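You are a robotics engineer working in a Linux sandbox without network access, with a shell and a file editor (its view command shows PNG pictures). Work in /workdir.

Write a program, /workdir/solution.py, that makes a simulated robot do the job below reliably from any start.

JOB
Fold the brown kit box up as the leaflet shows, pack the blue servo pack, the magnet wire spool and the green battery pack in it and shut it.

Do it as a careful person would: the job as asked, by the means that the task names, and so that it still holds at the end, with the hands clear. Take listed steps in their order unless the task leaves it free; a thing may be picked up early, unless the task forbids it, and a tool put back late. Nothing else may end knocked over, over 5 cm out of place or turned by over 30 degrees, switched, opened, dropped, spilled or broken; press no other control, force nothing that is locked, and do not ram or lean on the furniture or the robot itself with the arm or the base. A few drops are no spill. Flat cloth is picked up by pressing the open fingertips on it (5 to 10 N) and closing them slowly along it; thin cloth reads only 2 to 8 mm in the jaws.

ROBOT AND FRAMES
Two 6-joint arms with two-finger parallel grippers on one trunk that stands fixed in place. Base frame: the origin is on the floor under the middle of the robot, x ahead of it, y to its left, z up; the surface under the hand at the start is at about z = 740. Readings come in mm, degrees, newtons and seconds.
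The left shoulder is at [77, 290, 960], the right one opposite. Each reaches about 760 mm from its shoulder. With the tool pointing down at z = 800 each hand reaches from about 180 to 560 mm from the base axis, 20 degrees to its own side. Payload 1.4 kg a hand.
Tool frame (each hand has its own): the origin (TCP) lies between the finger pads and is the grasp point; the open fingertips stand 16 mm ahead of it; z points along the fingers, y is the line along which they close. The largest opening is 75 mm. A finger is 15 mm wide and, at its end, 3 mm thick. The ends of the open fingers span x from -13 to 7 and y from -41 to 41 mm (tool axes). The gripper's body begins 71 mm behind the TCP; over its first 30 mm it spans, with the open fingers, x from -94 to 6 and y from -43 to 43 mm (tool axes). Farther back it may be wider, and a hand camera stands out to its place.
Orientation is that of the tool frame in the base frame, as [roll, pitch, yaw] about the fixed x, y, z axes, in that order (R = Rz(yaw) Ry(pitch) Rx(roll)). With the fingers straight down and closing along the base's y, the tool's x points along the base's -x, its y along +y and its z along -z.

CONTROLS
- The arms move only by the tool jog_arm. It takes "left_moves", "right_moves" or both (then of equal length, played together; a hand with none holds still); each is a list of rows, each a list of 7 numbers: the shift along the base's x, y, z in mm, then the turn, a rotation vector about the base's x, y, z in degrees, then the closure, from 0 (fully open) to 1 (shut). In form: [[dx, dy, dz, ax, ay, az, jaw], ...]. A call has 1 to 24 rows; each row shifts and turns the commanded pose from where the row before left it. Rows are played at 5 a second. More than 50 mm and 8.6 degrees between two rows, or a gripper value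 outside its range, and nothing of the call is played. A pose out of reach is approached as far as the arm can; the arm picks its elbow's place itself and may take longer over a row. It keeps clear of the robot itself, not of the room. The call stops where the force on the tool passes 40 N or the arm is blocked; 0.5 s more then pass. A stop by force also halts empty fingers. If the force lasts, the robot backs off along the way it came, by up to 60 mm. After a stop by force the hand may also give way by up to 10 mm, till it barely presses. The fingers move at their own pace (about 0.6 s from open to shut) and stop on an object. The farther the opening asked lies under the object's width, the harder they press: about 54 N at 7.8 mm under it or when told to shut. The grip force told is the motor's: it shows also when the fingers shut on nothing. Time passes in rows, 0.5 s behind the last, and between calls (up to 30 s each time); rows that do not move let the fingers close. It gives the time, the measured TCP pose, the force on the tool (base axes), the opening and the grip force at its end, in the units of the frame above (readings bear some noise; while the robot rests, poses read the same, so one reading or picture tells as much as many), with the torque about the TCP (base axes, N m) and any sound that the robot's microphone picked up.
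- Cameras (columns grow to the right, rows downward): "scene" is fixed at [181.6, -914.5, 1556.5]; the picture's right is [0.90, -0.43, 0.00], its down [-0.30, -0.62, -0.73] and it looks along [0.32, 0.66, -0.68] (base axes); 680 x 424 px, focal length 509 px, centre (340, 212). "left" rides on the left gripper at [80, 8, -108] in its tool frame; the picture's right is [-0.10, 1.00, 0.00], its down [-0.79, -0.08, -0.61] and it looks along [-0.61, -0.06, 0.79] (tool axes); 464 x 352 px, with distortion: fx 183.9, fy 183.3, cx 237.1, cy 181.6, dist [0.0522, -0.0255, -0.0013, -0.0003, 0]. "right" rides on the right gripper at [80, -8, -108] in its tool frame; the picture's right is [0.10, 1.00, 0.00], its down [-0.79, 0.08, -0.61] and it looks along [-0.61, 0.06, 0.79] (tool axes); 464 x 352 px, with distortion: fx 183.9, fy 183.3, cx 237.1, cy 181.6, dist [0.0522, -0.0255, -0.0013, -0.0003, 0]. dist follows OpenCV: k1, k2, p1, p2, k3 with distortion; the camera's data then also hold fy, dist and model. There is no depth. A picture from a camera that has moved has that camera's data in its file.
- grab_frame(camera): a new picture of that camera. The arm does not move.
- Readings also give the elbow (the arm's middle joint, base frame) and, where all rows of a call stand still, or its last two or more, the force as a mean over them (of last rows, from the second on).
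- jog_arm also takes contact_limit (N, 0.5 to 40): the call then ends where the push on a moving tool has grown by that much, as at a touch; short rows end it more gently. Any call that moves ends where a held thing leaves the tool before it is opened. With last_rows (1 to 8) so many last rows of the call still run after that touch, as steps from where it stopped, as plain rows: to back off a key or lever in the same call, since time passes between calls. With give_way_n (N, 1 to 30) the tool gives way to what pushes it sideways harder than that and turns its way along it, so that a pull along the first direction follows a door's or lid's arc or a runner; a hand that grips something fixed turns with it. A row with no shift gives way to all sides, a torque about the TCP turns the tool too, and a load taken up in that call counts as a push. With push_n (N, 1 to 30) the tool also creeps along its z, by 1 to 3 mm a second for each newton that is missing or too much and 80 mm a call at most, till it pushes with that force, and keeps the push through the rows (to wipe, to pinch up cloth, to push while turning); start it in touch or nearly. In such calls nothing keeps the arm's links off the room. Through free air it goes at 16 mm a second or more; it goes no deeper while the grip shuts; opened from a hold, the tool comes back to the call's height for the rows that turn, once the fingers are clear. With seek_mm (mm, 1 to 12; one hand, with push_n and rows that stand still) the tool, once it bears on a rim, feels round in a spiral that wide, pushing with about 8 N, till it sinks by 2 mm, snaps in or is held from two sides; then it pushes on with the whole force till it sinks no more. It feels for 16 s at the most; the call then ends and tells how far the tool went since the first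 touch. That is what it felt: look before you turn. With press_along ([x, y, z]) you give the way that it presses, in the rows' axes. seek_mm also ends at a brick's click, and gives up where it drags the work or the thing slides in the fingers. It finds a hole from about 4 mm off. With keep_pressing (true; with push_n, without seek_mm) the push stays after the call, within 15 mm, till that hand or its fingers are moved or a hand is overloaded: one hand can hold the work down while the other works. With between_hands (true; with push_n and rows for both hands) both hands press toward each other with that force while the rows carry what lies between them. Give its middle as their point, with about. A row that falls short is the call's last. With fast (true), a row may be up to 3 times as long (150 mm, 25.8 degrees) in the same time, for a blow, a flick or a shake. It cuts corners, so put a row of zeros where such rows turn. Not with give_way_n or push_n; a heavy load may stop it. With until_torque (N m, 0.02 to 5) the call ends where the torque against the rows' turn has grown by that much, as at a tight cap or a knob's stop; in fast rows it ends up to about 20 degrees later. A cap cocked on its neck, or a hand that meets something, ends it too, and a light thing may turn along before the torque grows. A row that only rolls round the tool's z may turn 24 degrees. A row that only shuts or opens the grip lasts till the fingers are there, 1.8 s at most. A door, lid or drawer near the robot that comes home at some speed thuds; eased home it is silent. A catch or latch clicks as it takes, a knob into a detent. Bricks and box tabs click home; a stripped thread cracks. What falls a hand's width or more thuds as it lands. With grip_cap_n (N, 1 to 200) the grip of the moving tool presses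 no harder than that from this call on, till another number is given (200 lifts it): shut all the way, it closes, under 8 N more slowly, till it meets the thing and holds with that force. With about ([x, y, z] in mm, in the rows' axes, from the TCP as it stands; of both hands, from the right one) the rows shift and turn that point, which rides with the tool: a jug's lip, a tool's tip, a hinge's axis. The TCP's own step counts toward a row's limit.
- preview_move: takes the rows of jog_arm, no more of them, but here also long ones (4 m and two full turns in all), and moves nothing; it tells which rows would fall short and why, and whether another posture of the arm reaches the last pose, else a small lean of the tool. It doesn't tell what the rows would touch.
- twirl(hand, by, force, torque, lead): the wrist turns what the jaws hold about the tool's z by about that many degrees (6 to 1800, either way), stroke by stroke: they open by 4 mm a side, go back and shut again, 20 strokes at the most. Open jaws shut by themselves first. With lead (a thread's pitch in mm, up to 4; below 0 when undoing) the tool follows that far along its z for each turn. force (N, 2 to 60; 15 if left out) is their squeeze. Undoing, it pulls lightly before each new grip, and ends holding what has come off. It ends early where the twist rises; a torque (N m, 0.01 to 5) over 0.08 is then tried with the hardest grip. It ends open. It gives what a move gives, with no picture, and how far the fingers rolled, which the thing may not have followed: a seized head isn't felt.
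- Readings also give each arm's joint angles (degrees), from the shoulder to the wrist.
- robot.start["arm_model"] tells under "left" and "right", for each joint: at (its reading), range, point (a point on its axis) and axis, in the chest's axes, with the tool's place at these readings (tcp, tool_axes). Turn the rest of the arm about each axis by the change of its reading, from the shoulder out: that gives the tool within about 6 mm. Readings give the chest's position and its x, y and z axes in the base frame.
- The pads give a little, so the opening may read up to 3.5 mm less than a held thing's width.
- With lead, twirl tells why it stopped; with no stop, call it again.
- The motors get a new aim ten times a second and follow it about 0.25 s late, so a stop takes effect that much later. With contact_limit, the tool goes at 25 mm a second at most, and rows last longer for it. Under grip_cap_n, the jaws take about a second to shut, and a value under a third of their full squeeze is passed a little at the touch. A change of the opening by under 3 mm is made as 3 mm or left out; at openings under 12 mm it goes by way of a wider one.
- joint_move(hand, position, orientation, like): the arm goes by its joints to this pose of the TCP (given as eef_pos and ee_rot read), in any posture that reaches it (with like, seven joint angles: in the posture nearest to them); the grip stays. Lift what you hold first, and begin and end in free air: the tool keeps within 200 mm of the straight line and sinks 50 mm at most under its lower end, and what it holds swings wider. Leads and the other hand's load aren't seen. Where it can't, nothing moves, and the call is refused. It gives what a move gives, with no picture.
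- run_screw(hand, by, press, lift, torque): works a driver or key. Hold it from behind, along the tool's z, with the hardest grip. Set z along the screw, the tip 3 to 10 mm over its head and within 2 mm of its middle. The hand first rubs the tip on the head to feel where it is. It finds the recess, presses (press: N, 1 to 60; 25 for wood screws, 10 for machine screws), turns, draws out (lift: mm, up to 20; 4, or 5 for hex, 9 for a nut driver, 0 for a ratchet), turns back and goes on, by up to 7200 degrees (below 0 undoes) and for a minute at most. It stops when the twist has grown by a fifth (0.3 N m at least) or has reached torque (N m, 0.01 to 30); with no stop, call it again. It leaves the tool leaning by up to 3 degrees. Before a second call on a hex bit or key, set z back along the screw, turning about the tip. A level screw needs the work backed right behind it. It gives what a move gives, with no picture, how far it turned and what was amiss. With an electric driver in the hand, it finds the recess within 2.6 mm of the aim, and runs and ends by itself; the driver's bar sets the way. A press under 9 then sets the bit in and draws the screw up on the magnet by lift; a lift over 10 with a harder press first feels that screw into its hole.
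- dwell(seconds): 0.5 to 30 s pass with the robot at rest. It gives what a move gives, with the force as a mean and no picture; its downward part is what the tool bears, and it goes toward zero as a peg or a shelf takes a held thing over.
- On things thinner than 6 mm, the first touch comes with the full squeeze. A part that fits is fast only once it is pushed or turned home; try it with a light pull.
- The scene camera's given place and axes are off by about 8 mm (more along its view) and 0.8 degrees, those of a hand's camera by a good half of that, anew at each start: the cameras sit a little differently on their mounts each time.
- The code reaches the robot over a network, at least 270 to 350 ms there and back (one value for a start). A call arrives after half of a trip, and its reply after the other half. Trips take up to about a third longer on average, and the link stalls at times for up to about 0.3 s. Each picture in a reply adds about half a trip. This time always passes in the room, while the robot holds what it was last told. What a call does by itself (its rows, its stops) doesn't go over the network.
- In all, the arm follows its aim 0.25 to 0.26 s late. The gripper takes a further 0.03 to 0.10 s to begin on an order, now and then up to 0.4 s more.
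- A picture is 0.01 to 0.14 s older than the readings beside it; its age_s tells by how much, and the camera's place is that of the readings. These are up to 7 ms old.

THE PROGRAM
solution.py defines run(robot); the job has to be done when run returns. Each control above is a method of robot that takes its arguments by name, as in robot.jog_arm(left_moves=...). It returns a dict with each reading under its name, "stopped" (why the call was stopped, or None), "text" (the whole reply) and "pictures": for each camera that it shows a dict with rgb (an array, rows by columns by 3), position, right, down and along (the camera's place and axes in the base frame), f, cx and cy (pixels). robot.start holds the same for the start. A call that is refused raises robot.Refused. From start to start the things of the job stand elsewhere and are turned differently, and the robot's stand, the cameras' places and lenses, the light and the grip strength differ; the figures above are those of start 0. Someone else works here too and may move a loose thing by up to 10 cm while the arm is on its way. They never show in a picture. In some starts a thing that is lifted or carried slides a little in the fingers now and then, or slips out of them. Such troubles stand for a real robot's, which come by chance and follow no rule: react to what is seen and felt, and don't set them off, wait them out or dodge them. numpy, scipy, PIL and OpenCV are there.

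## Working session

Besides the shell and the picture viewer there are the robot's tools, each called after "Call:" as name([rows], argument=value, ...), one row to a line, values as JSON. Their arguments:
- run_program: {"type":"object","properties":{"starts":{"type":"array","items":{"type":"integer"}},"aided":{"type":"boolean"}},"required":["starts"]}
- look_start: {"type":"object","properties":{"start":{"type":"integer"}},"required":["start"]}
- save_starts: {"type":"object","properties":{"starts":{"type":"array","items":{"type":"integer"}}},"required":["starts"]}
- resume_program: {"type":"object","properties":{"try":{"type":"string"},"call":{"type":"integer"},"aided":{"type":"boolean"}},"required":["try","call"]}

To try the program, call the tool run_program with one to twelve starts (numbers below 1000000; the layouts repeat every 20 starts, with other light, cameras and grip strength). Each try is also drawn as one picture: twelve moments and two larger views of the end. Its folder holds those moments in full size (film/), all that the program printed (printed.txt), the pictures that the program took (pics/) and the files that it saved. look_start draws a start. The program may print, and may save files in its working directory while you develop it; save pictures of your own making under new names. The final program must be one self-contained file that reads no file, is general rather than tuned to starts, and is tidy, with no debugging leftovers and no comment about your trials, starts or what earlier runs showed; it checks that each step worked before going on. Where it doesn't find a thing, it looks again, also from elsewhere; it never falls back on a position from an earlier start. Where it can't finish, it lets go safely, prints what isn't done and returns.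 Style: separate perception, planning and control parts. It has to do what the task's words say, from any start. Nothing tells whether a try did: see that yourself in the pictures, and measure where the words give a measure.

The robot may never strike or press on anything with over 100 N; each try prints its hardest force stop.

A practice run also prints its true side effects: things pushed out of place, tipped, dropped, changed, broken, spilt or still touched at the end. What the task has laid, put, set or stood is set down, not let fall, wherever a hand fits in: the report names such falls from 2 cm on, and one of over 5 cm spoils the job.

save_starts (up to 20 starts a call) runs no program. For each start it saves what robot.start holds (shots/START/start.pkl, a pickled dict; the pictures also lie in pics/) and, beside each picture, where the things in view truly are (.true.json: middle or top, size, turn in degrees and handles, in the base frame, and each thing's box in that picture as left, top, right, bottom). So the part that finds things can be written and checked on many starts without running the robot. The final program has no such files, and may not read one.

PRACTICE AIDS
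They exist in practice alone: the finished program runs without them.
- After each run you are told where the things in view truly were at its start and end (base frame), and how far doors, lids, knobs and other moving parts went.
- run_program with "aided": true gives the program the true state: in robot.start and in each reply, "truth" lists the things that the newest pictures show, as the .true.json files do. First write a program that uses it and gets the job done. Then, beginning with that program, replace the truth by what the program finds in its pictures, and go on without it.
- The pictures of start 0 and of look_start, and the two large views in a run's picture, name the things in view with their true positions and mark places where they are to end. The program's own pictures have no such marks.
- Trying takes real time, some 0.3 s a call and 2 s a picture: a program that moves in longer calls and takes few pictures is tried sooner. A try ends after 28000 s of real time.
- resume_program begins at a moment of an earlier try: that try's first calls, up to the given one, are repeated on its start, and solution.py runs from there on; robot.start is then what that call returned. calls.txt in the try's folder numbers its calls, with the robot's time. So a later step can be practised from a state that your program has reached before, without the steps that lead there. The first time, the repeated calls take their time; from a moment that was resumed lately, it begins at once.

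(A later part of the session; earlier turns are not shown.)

```bash
cd /workdir; cat src/f2_hands.py
```

```text
# =====================================================================================================
# Control: strokes on the card and on the parts.  Each begins and ends with the hand in the air above them.
# =====================================================================================================

PRESS, INWARD = 17.0, 4.5
NO_CAP = 200


class Hands:
    def __init__(self, rig):
        self.rig = rig

    def press_down(self, arm, pose):
        arm.go(pose.raised(22)).move(pose.place, step=10).move(force=pose.push)
        self.rig.play()

    def withdraw(self, arm):
        arm.move(force=ZERO, torque=ZERO).shift(max(HOVER - arm.goal[2], 10) * Z)
        self.rig.play()

    def let_go(self, arm):
        """Open the jaws a little, wherever they are, and draw them up out of the work; a stretched arm is drawn in
        and a leaning hand set more upright."""
        arm.take_up(None if arm.unsure else arm.command)
        inward = arm.frame.axes.T @ (SHOULDER[arm.hand] - arm.position)
        inward *= np.clip(15 - arm.chain.solve(arm.position, arm.axes)[1], 0, 30) / norm(inward)
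        arm.jaws(arm.width + 16).wait(3).shift(inward / 3 - 20 * arm.attitude[:, 2], step=10)
        upright = turn(np.cross(Z, arm.attitude[:, 2]), 35) @ arm.attitude
        arm.shift(inward + np.clip(HOVER + 15 - arm.goal[2], 20, 80) * Z, axes=upright, step=15)
        self.rig.play(grip_cap_n=NO_CAP)

    def plant(self, arm, pinch, values):
        """Set the inner fingertip down, and again with an allowance if it comes to stand too far off its spot; by a
        low flap, the outer one is set on the table.  Gives how far inside the crease it is aimed and stands."""
        c, (start, lean, gap), aim = pinch.crease, pinch.first, pinch.inside
        wide = min(gap + CARD * sin(start) + 10, FULL_GAP)
        for attempt in range(3):
            landing = c.pose(*values, aim, lean - 2 * pinch.low, wide)
            arm.go(landing.raised(max(arm.goal[2], 12))).go(landing.raised(12)).go(landing, step=6).wait(1)
            arm.move(force=-PRESS * Z, torque=6 * pinch.low * wide * c.along, rows=3)
            self.rig.play(grip_cap_n=16)
            inside = (c.spot - arm.tip) @ c.out
            if abs(inside - pinch.inside) < 4.5 or attempt == 2:
                return aim, float(np.clip(inside, pinch.inside - 6, pinch.inside + 6))
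            aim += np.clip(0.8 * (pinch.inside - inside), -12, 12)
            arm.move(force=ZERO, torque=ZERO, rows=2)

    def pinch_up(self, arm, pinch, values):
        def at(lean, gap, force=None):
            return c.pose(*values, aim, lean + slope * (1 - lean / 60), gap, force)

        rig, c = self.rig, pinch.crease
        aim, inside = self.plant(arm, pinch, values)
        pinch, push = Pinch(c, pinch.first[0], inside), -PRESS * Z - INWARD * c.out
        _, lean, gap = pinch.first
        slope = np.degrees(np.arcsin(arm.attitude[2, 1])) * np.sign(arm.attitude[:, 1] @ c.out) - lean
        arm.move(axes=at(lean, gap).axes, force=push, torque=5.5 * pinch.low * gap * c.along, rows=1)
        arm.jaws(gap - 6).move(point=at(lean, gap).point, rows=4)
        rig.play()
        arm.move(torque=-330 * c.along, rows=1)
        for _, lean, gap in pinch.lifting:
            arm.go(at(lean, gap, push), gap=max(gap - 12, 0), rows=1)
        arm.wait(1)
        rig.play(grip_cap_n=c.light_grip)
        if pinch.bending:
            for _, lean, gap in pinch.bending:
                arm.go(at(lean, gap, -(PRESS + 4) * Z - 6.5 * c.out), gap=min(gap - 2, arm.gap), rows=1)
            arm.wait(8)
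            rig.play(grip_cap_n=c.firm_grip)
        gap = min(inside + max(c.length * cos(pinch.rest), 0) + 14, FULL_GAP)
        arm.go(at(lean * 0.8, max(arm.width + 7, gap - 15), -9 * Z), torque=ZERO, rows=3)
        arm.go(at(6, gap).raised(8), rows=5).go(at(0, gap).raised(HOVER))
        rig.play(settle=True, grip_cap_n=NO_CAP)

    def tow(self, arm, tow, values):
        rig, frame = self.rig, arm.frame
        goal = Frame(tow.goal.origin + (frame.origin - tow.start.origin) * Z, tow.goal.yaw)
        astride = tow.grip(*values, False)
        arm.go(astride.raised(HOVER)).go(astride, step=14).go(tow.grip(*values), rows=3).wait(3)
        rig.play(grip_cap_n=22)
        for share in np.linspace(0, 1, int(frame.apart(goal) / 10) + 3)[1:]:
            arm.frame = frame.toward(goal, share)
            arm.go(tow.grip(*values), rows=1)
        arm.wait(1)
        rig.play()
        arm.shift(np.clip(arm.goal - arm.tip, -8, 8) * vec(1, 1, 0), rows=2).wait(2).go(astride, rows=3).wait(1).go(astride.raised(HOVER))
        rig.play(settle=True, grip_cap_n=22)
        return goal

    def fold_ear(self, arm, ear, values, wall, start):
        """Take an ear between the fingers, turn it far past square, and bring it back.  Tells whether it stayed
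        between them."""
        def at(angle, wall=86.0, gap=0.0):
            return ear.pose(*values, angle, wall, gap)

        rig, astride, angle = self.rig, ear.astride(*values, start, wall), max(float(values[1]), start)
        arm.go(astride.raised(60)).go(astride, step=14)
        arm.go(at((start + angle) / 2, 86, astride.gap / 3), rows=2).go(at(angle), rows=2).wait(3)
        rig.play(grip_cap_n=25)
        if arm.width > CARD / 3:
            for angle in np.linspace(angle, EAR_OVERFOLD, int((EAR_OVERFOLD - angle) / 7.5) + 2)[1:]:
                arm.go(at(angle), rows=1)
            arm.wait(4)
            for angle in np.linspace(EAR_OVERFOLD, 90, 10)[1:]:
                arm.go(at(angle), rows=1)
            rig.play()
        held = arm.width > CARD / 3
        arm.go(at(angle, 85, 26), rows=2).wait(1).go(at(angle, 87, 26).raised(HOVER))
        rig.play(settle=True, grip_cap_n=NO_CAP)
        return held

    def follow(self, arm, poses, most_miss=np.inf, **options):
        """Pass through poses against springy card, adding to their force what it takes to keep up with them.  Tells
        whether the hand got through."""
        extra = ZERO
        for pose in poses:
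            for _ in range(3):
                arm.go(pose, force=pose.push + extra, rows=2)
                self.rig.play(**options)
                miss = (pose.place - arm.tip) * vec(0, 1, 1)
                extra = np.clip(extra + 0.09 * miss, (0, -4, -8), (0, 3.5, 3.5))
                if norm(miss) < 8:
                    break
            if norm(miss) > most_miss:
                return False
        return True

    def peel_front(self, arm, stroke, values):
        """Bend the flat front wall up by the inner wall's edge, far enough for that to stay off the table.  The
        fingertip slides up to the edge as its push on the table is eased."""
        landing, touching = stroke.ready(values), stroke.pose(values, 0)
        arm.go(landing.raised(14)).go(landing, step=6).move(force=-4 * Z, rows=2)
        arm.go(touching, force=touching.push - 10 * Z, rows=4).go(touching, force=touching.push - 2 * Z, rows=8)
        self.rig.play(grip_cap_n=NO_CAP)
        for pose in stroke.path(values):
            arm.go(pose, rows=1)
        arm.wait(2).go(stroke.pose(values, 32, 20), step=12).go(stroke.pose(values, 24, 30).raised(HOVER))
        self.rig.play(settle=True)

    def raise_front(self, arm, stroke, values):
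        beside = stroke.ready(values)
        arm.go(beside.raised(beside.place[2] + 20)).go(beside, step=8)
        self.follow(arm, stroke.path(values), grip_cap_n=20)
        for wall in (76, 64, 52, 40):
            arm.go(stroke.pose(values, wall, (90 - wall) / 3), rows=1)
        arm.shift(35 * Z)
        self.rig.play(settle=True, grip_cap_n=NO_CAP)

    def hook_front(self, arm, stroke, values):
        """Tells whether the inner wall was between the fingers."""
        rig, last = self.rig, stroke.astride(values)
        arm.go(stroke.ready(values)).go(last, step=10).move(gap=0, rows=3).wait(3)
        rig.play(grip_cap_n=26)
        held = arm.width > CARD / 3
        if held:
            for pose in stroke.path(values):
                arm.go(pose, torque=-20 * pose.push[2] * X, rows=1)
            arm.wait(4)
            rig.play()
            last = stroke.pose(values, 22, 88, 42)
            arm.go(last, gap=0, torque=ZERO, rows=10)
        arm.go(last, rows=3).wait(1).go(last.backed(45), step=15)
        rig.play(settle=True, grip_cap_n=26)
        return held

    def tuck_front(self, arm, stroke, values):
        """Tells whether the tabs were heard to click into their slots."""
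        rig, clicks, path = self.rig, self.rig.clicks, stroke.path(values)
        arm.go(stroke.ready(values), step=12)
        self.follow(arm, path, grip_cap_n=30)
        for force in (32, 30, 28):
            if self.squeeze_front(arm, path[-1]):
                self.press_home(arm, stroke, values, force)
            if rig.clicks > clicks or not 2 * CARD < arm.width < 7 * CARD:
                break
            arm.go(path[-1], gap=14, rows=8)
        arm.jaws(40).move(force=ZERO, rows=2)
        for pose in stroke.parting(values):
            arm.go(pose, step=15)
        rig.play(settle=True, grip_cap_n=NO_CAP)
        return rig.clicks > clicks

    def squeeze_front(self, arm, pose):
        """Squeeze the inner wall against the ear and the front wall; if it drags, from deeper down and harder.  Tells
        whether the three are between the jaws."""
        for grip in (30, 45, NO_CAP):
            arm.jaws(0).wait(3)
            self.rig.play(grip_cap_n=grip)
            if arm.width < 3.6 * CARD or grip == NO_CAP:
                return 2 * CARD < arm.width < 5 * CARD
            arm.jaws(arm.width + 4).go(pose, gap=arm.gap, force=pose.push - 4 * Z, rows=4)

    def press_home(self, arm, stroke, values, force):
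        """Bear down on the ridge with the hand's heel.  The tabs click home as the jaws ease their hold.  The robot may
        end this push as that of a blocked arm."""
        arm.go(stroke.pressing(values, 0), rows=8).go(stroke.pressing(values, force), rows=9).wait(3).jaws(14).wait(4)
        with suppress(Stopped):
            self.rig.play(grip_cap_n=8)

    def lift_lid(self, arm, stroke, values):
        """Lift the lid by its flap, far enough for it to stay off the table."""
        rig, astride = self.rig, stroke.astride(values)
        arm.go(astride, step=14).go(stroke.pose(values, stroke.start, 0), force=ZERO, rows=5).wait(3)
        rig.play(grip_cap_n=22)
        arm.go(stroke.pose(values, stroke.start, stroke.lean), rows=6).wait(3)
        rig.play()
        for angle in np.arange(stroke.end, stroke.start, -4)[::-1]:
            arm.go(stroke.pose(values, angle, stroke.lean), rows=1)
        arm.wait(2)
        for angle in np.arange(stroke.end, 21, -6):
            arm.go(stroke.pose(values, angle, np.clip(angle - 30, 0, stroke.lean)), force=ZERO, rows=1)
        rig.play()
        arm.jaws(60).wait(3).shift(50 * Z)
        rig.play(settle=True, grip_cap_n=NO_CAP)

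    def push_lid(self, arm, stroke, values):
        arm.go(stroke.ready(values), step=15)
        for pose in stroke.path(values):
            arm.go(pose, step=14)
        self.rig.play(grip_cap_n=NO_CAP)

    def raise_lid(self, arm, stroke, values):
        """Push the back wall square, and let it come back slowly."""
        self.push_lid(arm, stroke, values)
        for angle in np.arange(stroke.end, 46, -7):
            arm.go(stroke.pose(values, angle), force=ZERO)
        clear = stroke.pose(values, 46, 20)
        arm.go(clear).go(clear.backed(70))
        self.rig.play(settle=True)

    def lower_lid(self, arm, stroke, values):
        self.push_lid(arm, stroke, values)
        self.follow(arm, stroke.lowering(values), 24)

    def draw_flap(self, arm, stroke, values, overlap):
        """Tells whether the lid came down as far as it should."""
        return self.follow(arm, stroke.drawing(values, overlap), 24, grip_cap_n=12)

    def tuck_flap(self, arm, stroke, values, overlap, way):
        """Stand the flap on the front wall, and squeeze it so far inward."""
        arm.go(stroke.squeezing(values, overlap, way), gap=arm.gap, rows=5).wait(1)
        arm.go(stroke.squeezing(values, overlap, way), rows=2).wait(5)
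        self.rig.play(grip_cap_n=18)

    def press_lid(self, arm, stroke, values):
        arm.go(stroke.pressing(values, 175, 4), rows=6).go(stroke.pressing(values, 180, 5), rows=3).move(force=Y - 10 * Z).wait(3)
        self.rig.play()

    def leave_lid(self, arm, stroke, values):
        arm.move(force=ZERO).shift(12 * Z).shift(50 * Z).go(stroke.pose(values, 100, 10))
        self.rig.play(settle=True, grip_cap_n=NO_CAP)

    def descend(self, arm, pose):
        """Lower the hand to a pose, with an allowance for how far it is off just above the parts."""
        arm.go(pose.raised(max(arm.goal[2], 34))).go(pose.raised(34), step=18).wait(1)
        self.rig.play()
        arm.move(pose.place + np.clip(arm.goal - arm.tip, -9, 9), step=7).move(force=-1.5 * Z).wait(2)
        self.rig.play()

    def pick_up(self, arm, part, pose, span):
        """Gives the tool's pose at the grip if the part is in the jaws; the arm's frame is the part's."""
        rig, sink = self.rig, (pose.gap - span) / 2 * abs(pose.axes[2, 1])
        self.descend(arm, pose)
        if arm.tip[2] < pose.place[2] + 11:
            arm.jaws(0).shift(-sink * Z, force=ZERO, rows=4).wait(3)
            rig.play(grip_cap_n=45)
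        if not span - 6 < arm.width < span + 4 or arm.gap:
            arm.jaws(pose.gap).wait(3).go(pose.raised(HOVER))
            rig.play(settle=True)
            return None
        grip = arm.measured()
        arm.load = (part.outline()[0] - pose.place) @ pose.axes + pose.point
        arm.shift(20 * Z, step=10)
        rig.play()
        return grip

    def set_down(self, arm, pose):
        self.descend(arm, pose)
        if arm.tip[2] > pose.place[2] + 13:
            arm.go(pose.raised(HOVER), step=18)
            self.rig.play()
            raise Stopped("the part has come down on something")
        arm.load = NOTHING
        arm.jaws(pose.gap + 8).move(force=ZERO).wait(3).shift((HOVER + 10 - arm.goal[2]) * Z, step=18)
        self.rig.play(settle=True)
```

```bash
cd /workdir; python dev/lv.py 084 34 378 600 2>&1 | cut -c1-700
```

```text
 |r flap 50/53 fwg 85/86
378 == snapshot 4
378 station (349,125,2) -> (294,87,26) -45>16 2s
381 TOW  l ['far side', (90.0), 180] -0 0 r24
387 PRESS_DOWN  l 20 15 -11 14 2 12 r10
392 LIFT_LID  r 0 -5 -9 r24 |r bw 16/17 flap 58/60
400 RAISE_LID  r 0 7 -9 r24 |r bw 34/37
404 station (298,89,26) -> (276,-0,13) 1>24 2s
409 TOW  l ['far side', (90.0), 180] -0 0 r24
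413 == snapshot 5
415 parts l blue (568,211,23) T(567,214,23) magn (538,84,-64) T(536,88,120) gree - T(537,-61,-108)
415 PICK_UP blue servo pack l [0, 180] 18 1 0 0 3 -1 r13 44 |l m0.53/46 NONET(281,5,14) 
425 load [ 4. -0. 18.]
425 SET_DOWN  l [0, 180] 18 1 0 0 3 -1 r13 |l m0.57/51 NONET(281,5,14) 
429 inside blue (-36,-30,176) fit 0.72 T(-32,-32,-184)
429 == snapshot 6
433 parts l magn - T(536,88,120) gree - T(537,-61,-108)
436 parts l magn (532,79,-51) T(536,88,120)
438 parts l magn - T(536,88,120) gree - T(537,-61,-108)
438 PICK_UP magnet wire spool l [0, 180] 2 5 131 -0 -0 10 r24 48
446 load [-5.  0. 23.]
446 SET_DOWN  l [0, 180] 2 5 131 -0 -0 10 r24
450 inside magn (43,-6,202) fit 0.68 T(43,-6,-131)
450 == snapshot 7
454 parts r gree (533,-64,70) T(537,-61,-108)
454 PICK_UP green battery pack r [0, 0] 21 -0 0 -5 -19 -3 r24 32
460 load [ 2. -0. 19.]
460 SET_DOWN  r [0, 0] 21 -0 0 -5 -19 -3 r24
464 parts r gree (493,-106,69) T(497,-104,-111)
466 parts r gree (493,-107,68) T(497,-104,-111)
466 PICK_UP green battery pack r [0, 0] -3 1 -1 0 0 -2 r5 32
473 load [ 2. -0. 17.]
473 SET_DOWN  r [0, 0] -3 1 -1 0 0 -2 r5
477 inside gree (-28,26,-2) fit 0.92 T(-30,27,-182)
477 == snapshot 8
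482 LOWER_LID  r 0 -2 -3 r24 |r lid 43/42 flap 76/96 fwg 93/78
496 landing 79
496 DRAW_FLAP  r 0 -2 -3 r24 52
499 DRAW_FLAP  r 0 -2 -3 r24 52
502 DRAW_FLAP  r 0 -2 -3 r24 52
505 DRAW_FLAP  r 0 -2 -3 r24 52
508 DRAW_FLAP  r 0 -2 -3 r24 52
511 LEAVE_LID  r 0 -2 -3 r24 |r bw 62/62 lid 26/25 flap 54/60(5) fwg 93/77
513 station (269,55,13) -> (276,-0,13) 8>24 1s |l bw 63/46 flap 54(5) fwg 92/77
516 TOW  l ['far side', (90.0), 180] -0 0 r24 |l bw 63/46 flap 54(5) fwg 92/78 |r m0.64/65 (277,3,13)T(281,3,13) bw 59/46 flap 54(5) fwg 92/78 |r m0.67/89 (285,-27,11)T(2
532 LOWER_LID  r 0 -2 -2 r24 |r lid 42/42 flap 80/101 fwg 93/76
545 landing 76
545 DRAW_FLAP  r 0 -2 -2 r24 52
548 DRAW_FLAP  r 0 -2 -2 r24 52
551 DRAW_FLAP  r 0 -2 -2 r24 52
554 DRAW_FLAP  r 0 -2 -2 r24 52
557 DRAW_FLAP  r 0 -2 -2 r24 52
560 LEAVE_LID  r 0 -2 -2 r24 |r bw 58/58 lid 24/24 flap 56/60(5) fwg 93/76
562 FAILED shutting the lid the lid doesn't stay shut
562 LETGO
563 == snapshot 9
565 end flap=60 wt=89 fw=89 lid=22 iw=90 nwg=97 nfe=90 cpu 110
```

```bash
cd /workdir; sed -n 260,517p src/e2_steps.py
```

```text
        tip = self.edge(wall, angle - wall) - inset * radial(angle) - (CARD / 2 + clear) * radial(angle + 90)
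        return self.hand(values, tip, -1, lean, max(gap, 54 * (clear > 0)), -(inward * Y + downward * Z) * (clear == 0))

    def ready(self, values):
        return self.pose(values, self.wall + self.curl, 18)

    def path(self, values):
        return [self.pose(values, angle) for angle in np.arange(270, min(self.wall + self.curl, 200), -11)[::-1]]

    def pressing(self, values, force):
        facing, slide, roll = values
        pose = self.hand((facing, slide, 22 * cos(facing) + 0 * roll), vec(0, 71.5, 20), 0, 0, 0)
        return Pose(pose.place + apply(pose.axes, HEEL - FINGERTIP), pose.axes, HEEL, 0, -force * Z)

    def parting(self, values):
        return [self.hand(values, vec(0, 74, 22), 0, 0, 70), self.hand(values, vec(0, 82, 95), 0, 12, 70)]

    def poses(self, *values):
        return [*super().poses(*values), self.pressing(values, 32), self.parting(values)[-1]]


def front_stroke(wall, curl):
    """What is to be done next to a front wall that rests so."""
    if curl > HOOKED:
        return Tucking(wall, curl) if wall > np.interp(curl, (72, 85), (12, 38)) else Raising(wall, curl)
    if wall + curl > 34:
        return Hooking(wall, curl)
    return Raising(wall, curl) if Front.edge(wall, max(curl, 0))[2] > 13 else Peeling(wall, curl)


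@dataclass(frozen=True)
class Lid(Step):
    """A stroke on the back wall, the lid and its flap, which rest at these angles.  The angle of a pose is the sum of
    the first two folds; the back wall stops at a right angle."""
    wall: float
    lid: float
    flap: float
    hands, ranges = ("right",), ((-35, 0, 35, 4), (-20, 0, 20, 8))

    @property
    def start(self):
        return self.wall + self.lid

    @staticmethod
    def radial(angle):
        return vec(0, -cos(angle), sin(angle))

    @staticmethod
    def normal(angle):
        return vec(0, sin(angle), cos(angle))

    def corner(self, angle):
        """The flap's crease.  The lid's own crease takes more of the turn once it has been bent."""
        wall = min(self.wall + np.interp(self.lid, (8, 30), (0.86, 0.64)) * (angle - self.start), 90)
        return vec(0, -74.5, CARD / 2) + 49.2 * self.radial(wall) + 139 * self.radial(angle)

    @staticmethod
    def hand(values, tip, side, lean, gap, force=None):
        """With the tip of its finger on this side along y at a place; for side 0, with the middle between the tips."""
        facing, slide, roll = values
        axes = turn(-X, lean) @ turn(Y, roll) @ tool_axes(facing)
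        return Pose(tip + scaled(X, slide), axes, finger_point(axes, side * Y, gap), gap, force)


class Lifting(Lid):
    """The creased flap is taken between the jaws and bent past square, so that it can be tucked in later with little
    force.  It is pulled as it rises, so that the back wall folds, not the lid."""
    end, lean = 66.0, 24.0

    def pose(self, values, angle, lean):
        force = self.normal(angle) + 3 * self.radial(angle) if angle > self.start else -2 * Z
        return self.hand(values, self.corner(angle) + 16 * self.normal(lean), 0, lean, 0, force)

    def astride(self, values):
        overhang = 40 * cos(self.start + self.flap)
        return self.hand(values, self.corner(self.start) + 14 * Z - (overhang / 2 + 4) * Y, 0, 0, abs(overhang) + 28)

    def poses(self, *values):
        return [self.astride(values).raised(HOVER), self.pose(values, self.start, self.lean), self.pose(values, self.end, self.lean)]


class Pushing(Lid):
    """The shut fingers get under the lifted lid and push it until the back wall is square."""
    end = 101.0

    def pose(self, values, angle, clear=0.0):
        lean = np.interp(angle, (15, 45, 110), (-54, -40, -36))
        slope = max(angle, 110 + lean)
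        tip = self.corner(angle) - 22 * self.radial(slope) - (CARD + clear) * self.normal(slope)
        return self.hand(values, np.maximum(tip, (0, -np.inf, 10)), -1, lean, 0, 1.5 * self.normal(angle) * (clear == 0))

    def ready(self, values):
        return self.pose(values, self.start, 24)

    def path(self, values):
        return [self.pose(values, angle) for angle in np.linspace(self.start, self.end, int(abs(self.end - self.start) / 4) + 2)]

    def poses(self, *values):
        return [self.ready(values).backed(40).raised(self.corner(self.start)[2] + 50), self.ready(values), self.pose(values, self.end)]


class Shutting(Pushing):
    """The fore fingertip pushes the lid over by its flap, which also presses the box on the table, until the rear one
    bears on the lid.  The flap is drawn in and stood on the front wall, and from there squeezed into the box.  The
    overlap is the rear fingertip's way from the flap's crease."""
    end, overlap, inside, outside = 124.0, 52.0, 61.0, 74.5

    @property
    def landing(self):
        """Where along y the flap's edge would come down."""
        return -74.5 - 49.2 * cos(self.wall) + norm(139 * self.radial(0) + 40 * self.radial(self.flap))

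    def pose(self, values, angle, clear=0.0):
        slope = angle + self.flap + 10 * ramp(angle, max(self.start, 55), max(self.start + 15, 90))
        tip = self.corner(angle) + 27 * self.radial(slope) - (CARD / 2 + clear) * self.normal(slope)
        force = np.interp(angle, (35, 100), (0.5, 1.8)) * self.normal(angle) - 3 * ramp(angle, 58, 85) * self.radial(angle)
        return self.hand(values, tip, 1, np.interp(angle, (100, self.end), (-40, -22)), 56, force * (clear == 0) * (self.lid < 25))

    def bearing(self, values, angle, overlap, tilt, gap, forward, down):
        """The rear fingertip on the lid, with the hand tilted against the lid's normal."""
        tip = self.corner(angle) - overlap * self.radial(angle) - CARD * self.normal(angle)
        return self.hand(values, tip, -1, angle + tilt - 180, gap, forward * Y - down * Z)

    def lowering(self, values):
        return [self.bearing(values, angle, overlap, 31, 56, forward, down) for angle, overlap, forward, down in
                ((130, 41, 0.5, 3), (136, 39, 0.9, 2.4), (142, 37, 1.2, 1.8), (148, 37, 1.2, 1.5), (153, 40, 1.2, 1.5))]

    def drawing(self, values, overlap):
        """The jaws open to get at the flap near its edge, where it takes the least force."""
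        return [self.bearing(values, angle, overlap - less, tilt, gap, forward, 1.2) for angle, less, tilt, gap, forward in
                ((155, 10, 26, 75, 0.5), (156, 0, 29, 75, -0.3), (157, 0, 34, 68, -0.9), (158, 0, 39, 61, -1.4),
                 (161, 0, 38, 60, -1.5), (164, 0, 36, 59, -1.5))]

    def squeezing(self, values, overlap, way):
        return self.bearing(values, 166, overlap, 33, 59 - way, -1.2, 9)

    def pressing(self, values, angle, force):
        return self.bearing(values, angle, 48, -6, 58, 0, force)

    def overlook(self, values):
        return self.hand(values, vec(0, 56, 125), 1, 5, 50)

    def poses(self, *values):
        return [*super().poses(*values), self.pose(values, 95), self.drawing(values, self.overlap)[-1],
                self.squeezing(values, self.overlap, 0), self.overlook(values), self.pressing(values, 180, 10)]


@dataclass(frozen=True)
class Hold(Step):
    """The shut fingers press the card down, within spread of a spot; the kind tells the spot's y."""
    kinds: tuple = field()
    spread: tuple
    force: float

    @property
    def ranges(self):
        return [(-s, 0, s, 3) for s in self.spread] + [(-170, 0, 170, 1), (-28, 0, 28, 4), (-28, 0, 28, 4)]

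    def poses(self, spot, x, y, yaw, lean_x, lean_y):
        pose = Pose(scaled(X, x) + scaled(Y, spot + y) + CARD * Z, tool_axes(yaw, scaled(X, lean_x) + scaled(Y, lean_y)),
                    FINGERTIP, 0, -self.force * Z)
        return [pose.raised(HOVER), pose]


class LidHold(Hold):
    """It keeps clear of where the flap gets to when the back wall is pushed square."""

    def obstacles(self, frame):
        return [Slab(patch(frame.to_base(vec(*[(x, y, 0) for x in (-78, 78) for y in (-75, 0)]))), 212, 170)]


@dataclass(frozen=True)
class Tow(Step):
    """A standing flap is pinched, and the box slid from one frame to another.  The kind tells the flap's crease,
    its angle, and which way the hand faces."""
    kinds: tuple = field()
    start: Frame
    goal: Frame
    ranges = (-25, 0, 25, 3), (-25, 0, 25, 5)

    def grip(self, kind, slide, lean, shut=True):
        c, angle, facing = kind
        height = max(c.length * sin(angle) - 18, 12)
        face, edge = height * cos(angle) / sin(angle), c.length * cos(angle)
        place = c.spot + (face + edge) * (0.22 if shut else 0.5) * c.out + scaled(c.along, slide) + height * Z
        return Pose(place, tool_axes(heading(c.along) + facing) @ turn(Y, lean), FINGERTIP, 0 if shut else abs(edge - face) + 32)

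    def poses(self, *values):
        astride = self.grip(*values, False)
        arrived = astride.moved(self.goal, self.start)
        return [astride.raised(HOVER), astride, arrived, arrived.raised(HOVER)]


@dataclass(frozen=True)
class Carry(Step):
    """A part is taken from one frame and set down near another, with a margin round it; the kind tells how the jaws
    are turned to it at either.  The hand leans about the line of closing, and at first a little across it."""
    part: Part
    source: Frame
    target: Frame
    leeway: tuple
    margin: float
    kinds: tuple = field()

    @property
    def ranges(self):
        along, across, turning = self.leeway
        spin = (-180, 0, 180, 0) if self.part.round else (-6, 0, 6, 3)
        return (-25, 0, 52, 8), (-7, 0, 7, 8), spin, (-along, 0, along, 6), (-across, 0, across, 6), (-turning, 0, turning, 4)

    def grip(self, place, yaw, lean, cross, gap):
        ahead = apply(turn(Z, yaw), -X)
        axes = turn(ahead, cross) @ tool_axes(yaw) @ turn(Y, -lean)
        tips = place - scaled(ahead, 8 * np.tan(np.radians(lean - 25))) + scaled(Z, 4 + gap / 2 * np.abs(sin(cross)))
        return Pose(tips, axes, FINGERTIP, gap)

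    def taking(self, kind, lean, cross, spin, *_):
        """In the source's frame."""
        return self.grip(ZERO, kind[0] + spin, lean, cross, min(self.part.span(kind[0]) + 24, FULL_GAP))

    def setting(self, kind, lean, _cross, _spin, x, y, yaw):
        """In the target's frame."""
        place = scaled(X, x) + scaled(Y, y)
        pose = self.grip(place, kind[1] + yaw, lean, 0 * lean, self.part.span(kind[0]) + 1)
        foot, out = self.part.outline()
        pose.load = place[..., None, :] + apply(turn(Z, yaw + kind[1] - kind[0])[..., None, :, :], foot + self.margin * out) + 10 * Z
        return pose

    def arrival(self, kind, *values):
        """The part's frame in the target's when it has been set down."""
        *_, x, y, yaw = values
        return Frame(vec(x, y, 0), float(yaw) + kind[1] - kind[0])

    def poses(self, *values):
        taking, setting = self.taking(*values).moved(self.source, self.target), self.setting(*values)
        return [taking.raised(HOVER), taking, setting.raised(HOVER + 8), setting]


def plan_carry(site, part, source, berth):
    """The carry that takes a part to its berth, and its stance.  A part that is too far off or ill turned for that
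    is first brought nearer."""
    def rated(carry, hands=None):
        return carry, choose(Site(site.chains, carry.target, site.slabs), carry, hands)

    across = ((0, 0), (0, 180)) if part.round else ((0, 0), (0, 180), (180, 0), (180, 180))
    direct = rated(Carry(part, source, berth, (4, 4, 60 if part.round else 6), 0, across))
    if direct[1].room > 2:
        return direct
    options = [direct]
    if room_to_slabs(site.slabs, berth.to_base(part.outline()[0] + 10 * Z)) < -4:
        middle = berth.carrying(part.berth.relative(Frame(CARD * Z, 0)))
        options.append(rated(Carry(part, source, middle, (48, 34, 90), 2, across)))
    for hand in HANDS:
        way = (source.origin - SHOULDER[hand]) * vec(1, 1, 0)
        nearer = Frame(source.origin - way * (1 - min(460 / norm(way), 0.9)), source.yaw)
        for facings in ((0, 180), (90, 270))[:2 - part.round]:
            options.append(rated(Carry(part, source, nearer, (60, 60, 60), 18, tuple((f, f) for f in facings)), [hand]))
    return max(options, key=lambda option: min(option[1].room, 16) - 9 * (option[0].kinds[0][0] == 90))
```

```bash
cd /workdir; python dev/rp.py 084 34 478 515 bw,lid,flap,fwg,nwg | cut -c1-220; python dev/lv.py 084 34 289 378 2>&1 | cut -c1-400; python dev/rp.py 084 34 pics 479 481 495 512 531 544
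```

```text
478 r n4 [-6 9 130][-5 59 126] z[3 -5] w50/50 G0 F[-3 -3 -1] (281,5,14) bw=36 lid=0 fwg=85  
480 r n14 [-14 -317 126][-13 -274 162] z[3 40] w56/56 G0 F[4 -4 -0] (281,5,14) flap=60 lid=0 nwg=97 fwg=85 bw=36  
482 r n3 [-14 -316 128][-13 -273 164] z[3 40] w56/56 G0 F[3 -4 0] (281,5,14) flap=60 lid=0 fwg=85 nwg=97 bw=36  
483 r n24 [-10 -46 146][-8 3 174] z[2 30] w56/56 G0 F[-4 -2 1] (281,5,14) flap=91 lid=18 nwg=97 fwg=85 bw=90  
484 r n3 [-10 -25 137][-9 27 157] z[2 21] w56/56 G1 F[-3 -2 1] (281,5,14) flap=88 lid=31 nwg=97 fwg=85 bw=90  
485 r n2 [-9 -12 127][-9 41 146] z[2 19] w56/56 G1 F[-3 -3 1] (281,5,14) flap=80 lid=40 nwg=97 fwg=85 bw=90  
486 r n2 [-10 -10 127][-9 44 139] z[2 13] w56/56 G1 F[-4 -4 3] (281,6,14) flap=87 lid=41 nwg=97 fwg=85 bw=90  
487 r n2 [-10 -10 126][-10 46 134] z[2 7] w56/56 G1 F[-3 -6 6] (280,17,14) flap=92 lid=41 nwg=97 fwg=84 bw=90  
488 r n2 [-10 -10 126][-10 46 133] z[2 7] w56/56 G2 F[-3 -6 7] (280,17,14) flap=92 lid=41 nwg=97 fwg=83 bw=90  
489 r n2 [-10 -9 126][-10 46 133] z[2 7] w56/56 G1 F[-4 -6 8] (280,17,14) flap=92 lid=41 nwg=97 fwg=82 bw=90  
490 r n2 [-10 -8 125][-10 48 125] z[2 0] w56/56 G2 F[-2 -6 11] (280,17,14) flap=98 lid=41 nwg=97 fwg=81 bw=90  
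491 r n2 [-10 -8 125][-10 48 125] z[2 -0] w56/56 G3 F[-1 -5 12] (280,17,14) flap=98 lid=41 nwg=97 fwg=79 bw=91  
492 r n2 [-11 -8 125][-10 49 124] z[2 -0] w56/56 G3 F[-1 -6 13] (280,17,14) flap=97 lid=42 nwg=97 fwg=78 bw=90  
493 r n2 [-10 -7 124][-10 49 118] z[2 -5] w57/56 G5 F[-2 -7 18] (279,17,14) flap=96 lid=42 nwg=97 fwg=78 bw=91  
494 r n2 [-10 -7 123][-9 49 118] z[2 -6] w57/56 G3 F[-1 -6 20] (279,17,14) flap=96 lid=42 nwg=97 fwg=78 bw=90  
495 r n2 [-10 -7 123][-10 49 118] z[2 -6] w57/56 G4 F[-2 -8 19] (279,17,14) flap=96 lid=42 nwg=97 fwg=78 bw=90  
497 r n2 [-10 -13 117][-9 61 109] z[2 -6] w75/75 G0 F[-3 -9 12] (279,17,14) flap=61 lid=42 nwg=97 fwg=77 bw=90  
498 r n2 [-10 -16 116][-10 59 109] z[2 -5] w75/75 G0 F[-3 -7 12] (275,30,14) flap=60 lid=42 nwg=97 fwg=77 bw=90  
499 r n2 [-9 -16 115][-9 59 108] z[2 -5] w75/75 G0 F[-3 -10 13] (274,32,14) flap=60 lid=42 nwg=97 fwg=77 bw=91  
500 r n2 [-9 -16 115][-9 58 109] z[2 -5] w75/75 G0 F[0 -3 14] (274,32,14) flap=60 lid=42 nwg=97 fwg=77 bw=90  
501 r n2 [-9 -16 115][-9 59 108] z[2 -5] w75/75 G0 F[-2 -7 13] (274,32,14) flap=60 lid=42 nwg=97 fwg=77 bw=90  
502 r n2 [-9 -15 114][-9 59 108] z[2 -5] w75/75 G0 F[-2 -8 14] (274,32,14) flap=60 lid=42 nwg=97 fwg=77 bw=90  
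503 r n2 [-9 -16 115][-9 58 108] z[2 -5] w75/75 G1 F[-1 -5 12] (274,32,14) flap=60 lid=42 nwg=97 fwg=77 bw=90  
504 r n2 [-9 -16 115][-9 59 108] z[2 -5] w75/75 G0 F[-2 -6 13] (274,32,14) flap=60 lid=42 nwg=97 fwg=77 bw=90  
505 r n2 [-9 -15 115][-9 59 108] z[2 -5] w75/75 G0 F[-0 -6 14] (274,32,14) flap=60 lid=42 nwg=97 fwg=77 bw=90  
506 r n2 [-9 -17 115][-9 58 108] z[2 -5] w75/75 G0 F[-1 -5 12] (274,32,14) flap=60 lid=42 nwg=97 fwg=77 bw=90  
507 r n2 [-9 -16 115][-9 59 108] z[2 -5] w75/75 G0 F[-0 -5 13] (274,32,14) flap=60 lid=42 nwg=97 fwg=77 bw=90  
508 r n2 [-9 -15 115][-9 59 108] z[2 -5] w75/75 G0 F[-1 -7 14] (274,32,14) flap=60 lid=42 nwg=97 fwg=77 bw=90  
509 r n2 [-9 -16 115][-9 58 108] z[2 -5] w75/75 G0 F[-2 -5 13] (274,32,14) flap=60 lid=42 nwg=97 fwg=77 bw=90  
510 r n2 [-9 -16 115][-9 59 108] z[2 -5] w75/75 G0 F[-1 -5 12] (274,32,14) flap=60 lid=42 nwg=97 fwg=77 bw=90  
511 r n2 [-9 -15 115][-9 60 108] z[2 -5] w75/75 G0 F[-1 -6 14] (274,32,14) flap=60 lid=42 nwg=97 fwg=77 bw=90  
512 r n13 [-11 -106 167][-10 -63 203] z[3 39] w56/56 G0 F[4 1 1] (270,56,14) flap=60 lid=25 nwg=97 fwg=77 bw=62  
514 r n15 [-88 -430 170][-70 -357 170] z[0 0] w75/75 G0 F[3 -0 1] (271,56,14) flap=60 lid=21 nwg=97  
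515 l n17 [64 -1 69][96 -2 69] z[-0 1] w32/32 G0 F[-0 -1 2] (271,56,14) fwg=77 bw=46 lid=21  

289 == snapshot 3
289 station (417,87,-9) -> (356,130,3) -28>23 3s
291 TOW  l ['near side', (90.0), 0] -0 0 r24
298 P flap r 0 -9 7 r24 <12 16 14 n2> |r flap 21/24(5) |r flap 21/24
309 P flap r 0 -17 6 r24 <29 29 26> |r flap 50/53
316 P near wing r 180 9 -17 r20 <12 18 14 n2> |r flap 50/53 nwg -2/4(5) |r nwg -0/4(4) |r nwg -0/4(4)
328 P near wing r 180 12 -13 r17 <12 12 9> |r flap 54/53 nwg 27/26(4) |r nwg 27/26
337 P near wing r 180 9 -17 r19 <28 33 28 n2> |r flap 50/53 nwg 57/58
345 P near wing r 180 4 -21 r21 <42 42 38> |r flap 51/53(4) nwg 98/97
354 P far wing r 0 1 -11 r16 <12 12 12> |r flap 51/53 fwg 20/16(7) |r fwg 19/16(5) |r fwg 17/16
365 P far wing r 0 -0 -11 r15 <27 27 23> |r flap 51/53 fwg 44/43
372 P far wing r 0 -0 -10 r16 <35 35 34> |r flap 50/53 fwg 85/86
378 == snapshot 4
378 station (349,125,2) -> (294,87,26) -45>16 2sTraceback (most recent call last):
  File "/workdir/dev/rp.py", line 11, in <module>
    k,kw,r=log[i-base]; cam,data=list(r['pictures'].items())[0]; im=np.asarray(data['rgb'],np.uint8)[...,::-1]
                                 ~~~~~~~~~~~~~~~~~~~~~~~~~~~^^^
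IndexError: list index out of range
```

View /workdir/view/a.png

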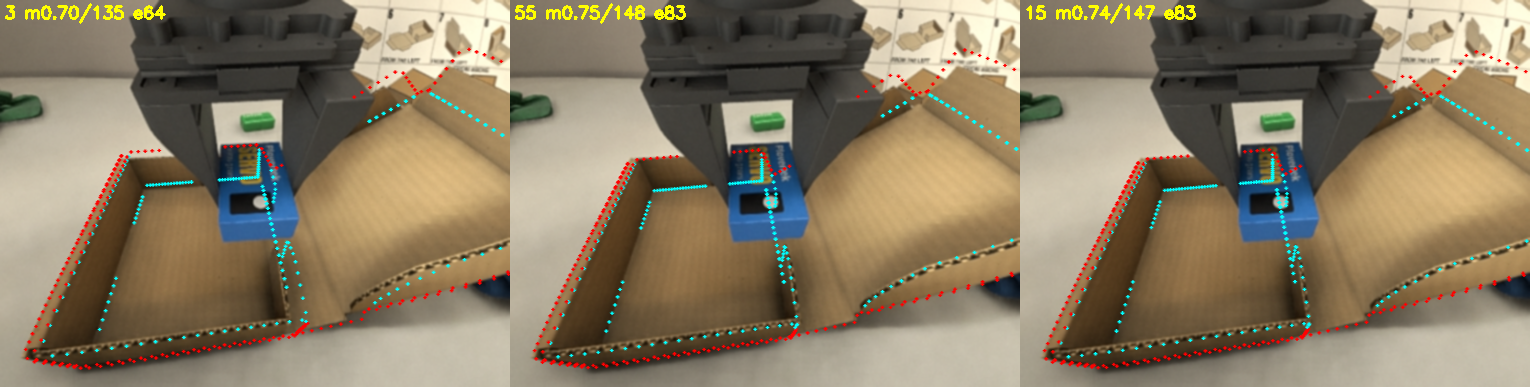

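```bash
cd /workdir; for d in runs/083_* runs/084_*; do r=${d#runs/}; R=${r%%_*}; S=${r##*start}; echo -n "$R $S: "; python dev/lv.py $R $S 2>/dev/null | grep " P .* wing" | sed -E 's/^[0-9]+ P (far|near) wing [lr] [^|]*//' | python3 -c "
import sys,re
o=[]
for l in sys.stdin:
    m=re.findall(r'([fn])wg (-?\d+)(?:/(-?\d+))?',l)
    o.append('%s%s/%s'%m[-1] if m else '?')
print(' '.join(o),end='  ')
"; grep -c "DRAW_FLAP" $d/out.txt; done
```

```text
083 0: n13/10 n35/35 n87/87 f27/26 f56/56 f99/98  1
083 1: f8/7 f11/8 f33/32 f56/56 f100/98 n9/9  1
083 10: f8/7 f11/8 f33/32 f56/56 f100/98 n9/9  0
083 13: f24/22 f40/39 f96/91 n-0/3 n22/22 n52/52 n96/95  0
083 15: n1/4 n22/22 n52/53 n101/94 f24/22 f62/62 f100/98  1
083 16: ? ? ? ? n57/57 n65/65 n102/98 f17/16 f42/42 f102/91  0
083 17: n14/12 n38/38 n93/92 f22/22 f44/43 f100/93  3
083 18: n15/11 n38/37 n88/89 f23/22 f47/45 f98/94  1
083 19: ? ? n38/38 n91/90 f-0/0 f9/10 f37/37 f101/90  1
083 3: n22/22 n53/54 n101/96 f27/26 f51/50 f100/98  2
083 6: f28/27 f62/62 f99/97 n10/12 n35/36 n87/88  1
083 9: f15/9 f37/35 f98/88 n5/8 n27/28 n58/59 n98/98  0
084 22: n22/22 n53/54 n102/97 f21/20 f55/55 f98/98  2
084 24: f1/0 f0/0 f13/12 f35/35 f86/86 n24/25 n46/47 n100/90  1
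084 25: f14/13 f40/41 f97/90 n15/15 n41/42 n88/89  1
084 27: n27/25 n50/52 n102/97 f23/21 f46/45 f97/94  1
084 28: n10/10 n33/34 n60/61 n102/97 f7/6 f27/26 f61/61 f99/97  1
084 29: f27/25 f61/62 f100/98 n1/4 n26/27 n56/58 n102/97  5
084 30: f23/21 f47/46 f98/92 n9/10 n36/37 n87/87  2
084 31: n2/1 n6/6 n25/27 n59/60 n102/98 f5/6 ? f41/42 f96/90  1
084 33:   0
084 34: n-0/4 n27/26 n57/58 n98/97 f17/16 f44/43 f85/86  10
084 36: n24/24 n53/54 n102/96 f26/25 f57/58 f98/96  1
084 37: n0/4 n25/25 n59/59 n102/96 f9/8 f34/34 f99/86  1
```

```bash
cd /workdir; python dev/lv.py 084 22 147 320 2>&1 | cut -c1-420; python dev/rp.py 084 22 290 318 fw,wt,iw | cut -c1-220
```

```text
147 == snapshot 2
147 station (366,53,2) -> (422,51,-10) -35>17 5s
149 TOW  l ['near side', (85.0), 0] -0 0 r24 |l ns 96/88
153 station (416,52,-10) -> (421,44,-11) 10>20 5s |l ns 96/88
155 TOW  l ['near side', (96.0), 0] -0 0 r24 |l ns 100/88 |r ns 96/88
162 PRESS_DOWN  r -30 -7 1 -60 -11 -5 r15 |l ns 96/88
165 PEEL_FRONT  l 0 -0 -0 r24 |l fw 9/11 wt -0/-0(5) iw -0/-0(5) ns 95/88 |l wt -2/-0(4) iw -1/-0(4)
170 RAISE_FRONT  l 0 5 0 r18 |l fw 42/41 wt -1/1(4) iw -1/1(4) |l wt -0/1(4) iw -0/1(4)
184 HOOK_FRONT  l 0 -0 -2 r24 |l fw 23/21 wt 7/1(7) iw 63/67(7) |r wt 3(6) iw 59(6)
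192 PRESS_DOWN  r -180 -1 -0 15 -2 -1 r24 |l wt 8/1(4) iw 67/67(4) |l wt 8/1(4) iw 67/67(4)
197 RAISE_FRONT  l 0 -0 -0 r24 |l fw 24/26 wt 9/1(4) iw 70/67(4) |l wt 9/1 iw 70/67
211 RAISE_FRONT  l 0 -0 -0 r24 |l fw 23/26 wt 10/1(4) iw 71/66(4) |l wt 9/1 iw 71/66
225 RAISE_FRONT  l 0 -0 -0 r24 |l m0.60/57 NONET(426,50,-8) fw 42/26(14) wt 9/1(5) iw 71/66(5) |l fw 24/26 wt 5/1(4) iw 67/68(4)
247 RAISE_FRONT  l 0 -0 -0 r24 |l fw 25/26 wt 8/1(4) iw 71/67(4) |l wt 7/1 iw 70/67 |l wt 8/1
265 RAISE_FRONT  l 0 -0 -0 r24 |l fw 23/26 wt 8/1(4) iw 72/66(4) |l wt 6/1 iw 71/66
279 RAISE_FRONT  l 0 -0 -0 r24 |l m0.85/71 NONET(426,49,-8) fw 42/26(14) wt 6/1(5) iw 71/66(5) |l fw 24/26 wt 5/1(4) iw 70/68(4)
295 TUCK_FRONT  l 0 -0 4 r23
311 SQUEEZE_FRONT  l 0 -0 4 r23
313 squeezed True n2 w9.2 [-54.  67.  15.]
313 PRESS_HOME  l 0 -0 4 r23 32
314 STOP ('stopped in row 20 (left hand): the arm was blocked; the commanded pose is now the measured one',)
315 clicked True |l wt 86/78(0) iw 93/100(0)
316 FAILED rolling the front wall over the front wall's tabs are not in their slots
316 LETGO
318 == snapshot 3
318 station (425,37,-8) -> (419,84,-12) -30>22 3s
290 l n8 [3 127 54][3 127 54] z[0 -42] w0/0 G42 F[1 -1 -1] (426,49,-8) iw=66 wt=1 fw=26  
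292 l n8 [-11 54 104][14 125 104] z[-1 0] w75/75 G0 F[-0 0 -2] (426,49,-8) iw=68 wt=1 fw=26  
294 l n9 [-48 142 99][-48 182 63] z[-4 -42] w54/54 G0 F[4 2 -1] (426,49,-8) iw=68 wt=1 fw=26  
296 l n5 [-53 115 64][-53 153 30] z[-5 -42] w51/52 G0 F[4 1 -1] (426,49,-8) iw=73 wt=2 fw=33  
297 l n2 [-52 103 68][-51 141 35] z[-4 -41] w51/52 G0 F[4 2 -2] (426,49,-8) iw=76 wt=2 fw=41  
298 l n2 [-52 89 74][-52 127 41] z[-4 -41] w51/52 G0 F[2 2 -1] (426,49,-8) wt=2 iw=78 fw=50  
299 l n2 [-52 75 75][-51 113 41] z[-4 -42] w51/52 G0 F[4 3 -1] (426,49,-8) iw=84 wt=3 fw=55  
300 l n2 [-51 69 74][-50 107 39] z[-4 -42] w51/50 G0 F[2 3 0] (426,49,-8) iw=89 wt=4 fw=56  
301 l n2 [-51 62 68][-51 98 36] z[-4 -42] w48/48 G0 F[-1 2 2] (426,49,-8) iw=96 wt=5 fw=57  
302 l n2 [-51 57 61][-50 92 32] z[-4 -40] w45/45 G0 F[4 2 1] (426,49,-8) iw=104 wt=6 fw=60  
303 l n2 [-51 53 56][-51 88 32] z[-4 -34] w42/42 G2 F[4 3 1] (426,49,-8) iw=108 wt=6 fw=65  
304 l n2 [-52 47 51][-51 83 34] z[-4 -26] w40/40 G2 F[1 3 1] (426,49,-8) iw=110 wt=6 fw=74  
305 l n2 [-52 44 44][-52 79 31] z[-4 -19] w37/38 G1 F[-1 3 0] (426,49,-8) iw=115 wt=7 fw=80  
306 l n2 [-52 43 34][-52 77 27] z[-4 -13] w35/36 G1 F[-3 1 5] (426,49,-8) iw=123 wt=8 fw=85  
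307 l n2 [-53 45 31][-53 76 26] z[-4 -8] w31/32 G1 F[-3 2 4] (426,49,-8) iw=129 wt=8 fw=87  
308 l n2 [-53 48 27][-53 75 26] z[-4 -3] w28/29 G1 F[-4 2 5] (426,49,-8) iw=135 wt=8 fw=89  
309 l n2 [-53 51 26][-53 75 25] z[-4 -2] w24/24 G2 F[-4 2 4] (426,49,-8) iw=139 wt=9 fw=90  
310 l n2 [-52 55 25][-52 75 25] z[-4 -1] w20/17 G16 F[-2 1 8] (426,49,-8) iw=137 wt=17 fw=90  
311 l n2 [-52 60 25][-52 76 25] z[-4 -1] w17/9 G24 F[-2 0 8] (426,49,-8) iw=135 wt=24 fw=91  
312 l n3 [-52 63 25][-52 77 25] z[-4 -0] w14/0 G25 F[-0 0 7] (426,49,-8) iw=131 wt=34 fw=91  
313 l n7 [-52 66 18][-52 75 18] z[-4 0] w9/0 G54 F[0 0 10] (426,49,-8) iw=127 fw=91 wt=50  
314 l n24 [-56 67 19][-56 76 19] z[-24 0] w9/14 G10 F[-0 -0 5] (426,49,-8) iw=100 fw=90 wt=80 click, click row 20 (left hand): the arm was blocked; the comm
315 l n17 [-56 56 97][-55 124 82] z[-5 -12] w70/70 G0 F[2 -1 -2] (423,39,-8) wt=78 fw=90 iw=100  
317 l n7 [-60 57 128][-59 132 121] z[-3 -5] w75/75 G0 F[1 1 -2] (423,39,-8) wt=78 fw=90 iw=100  
318 r n11 [-6 -182 83][-9 -166 83] z[0 0] w16/16 G0 F[-1 1 -1] (422,37,-7) wt=78 fw=90 iw=101  
```

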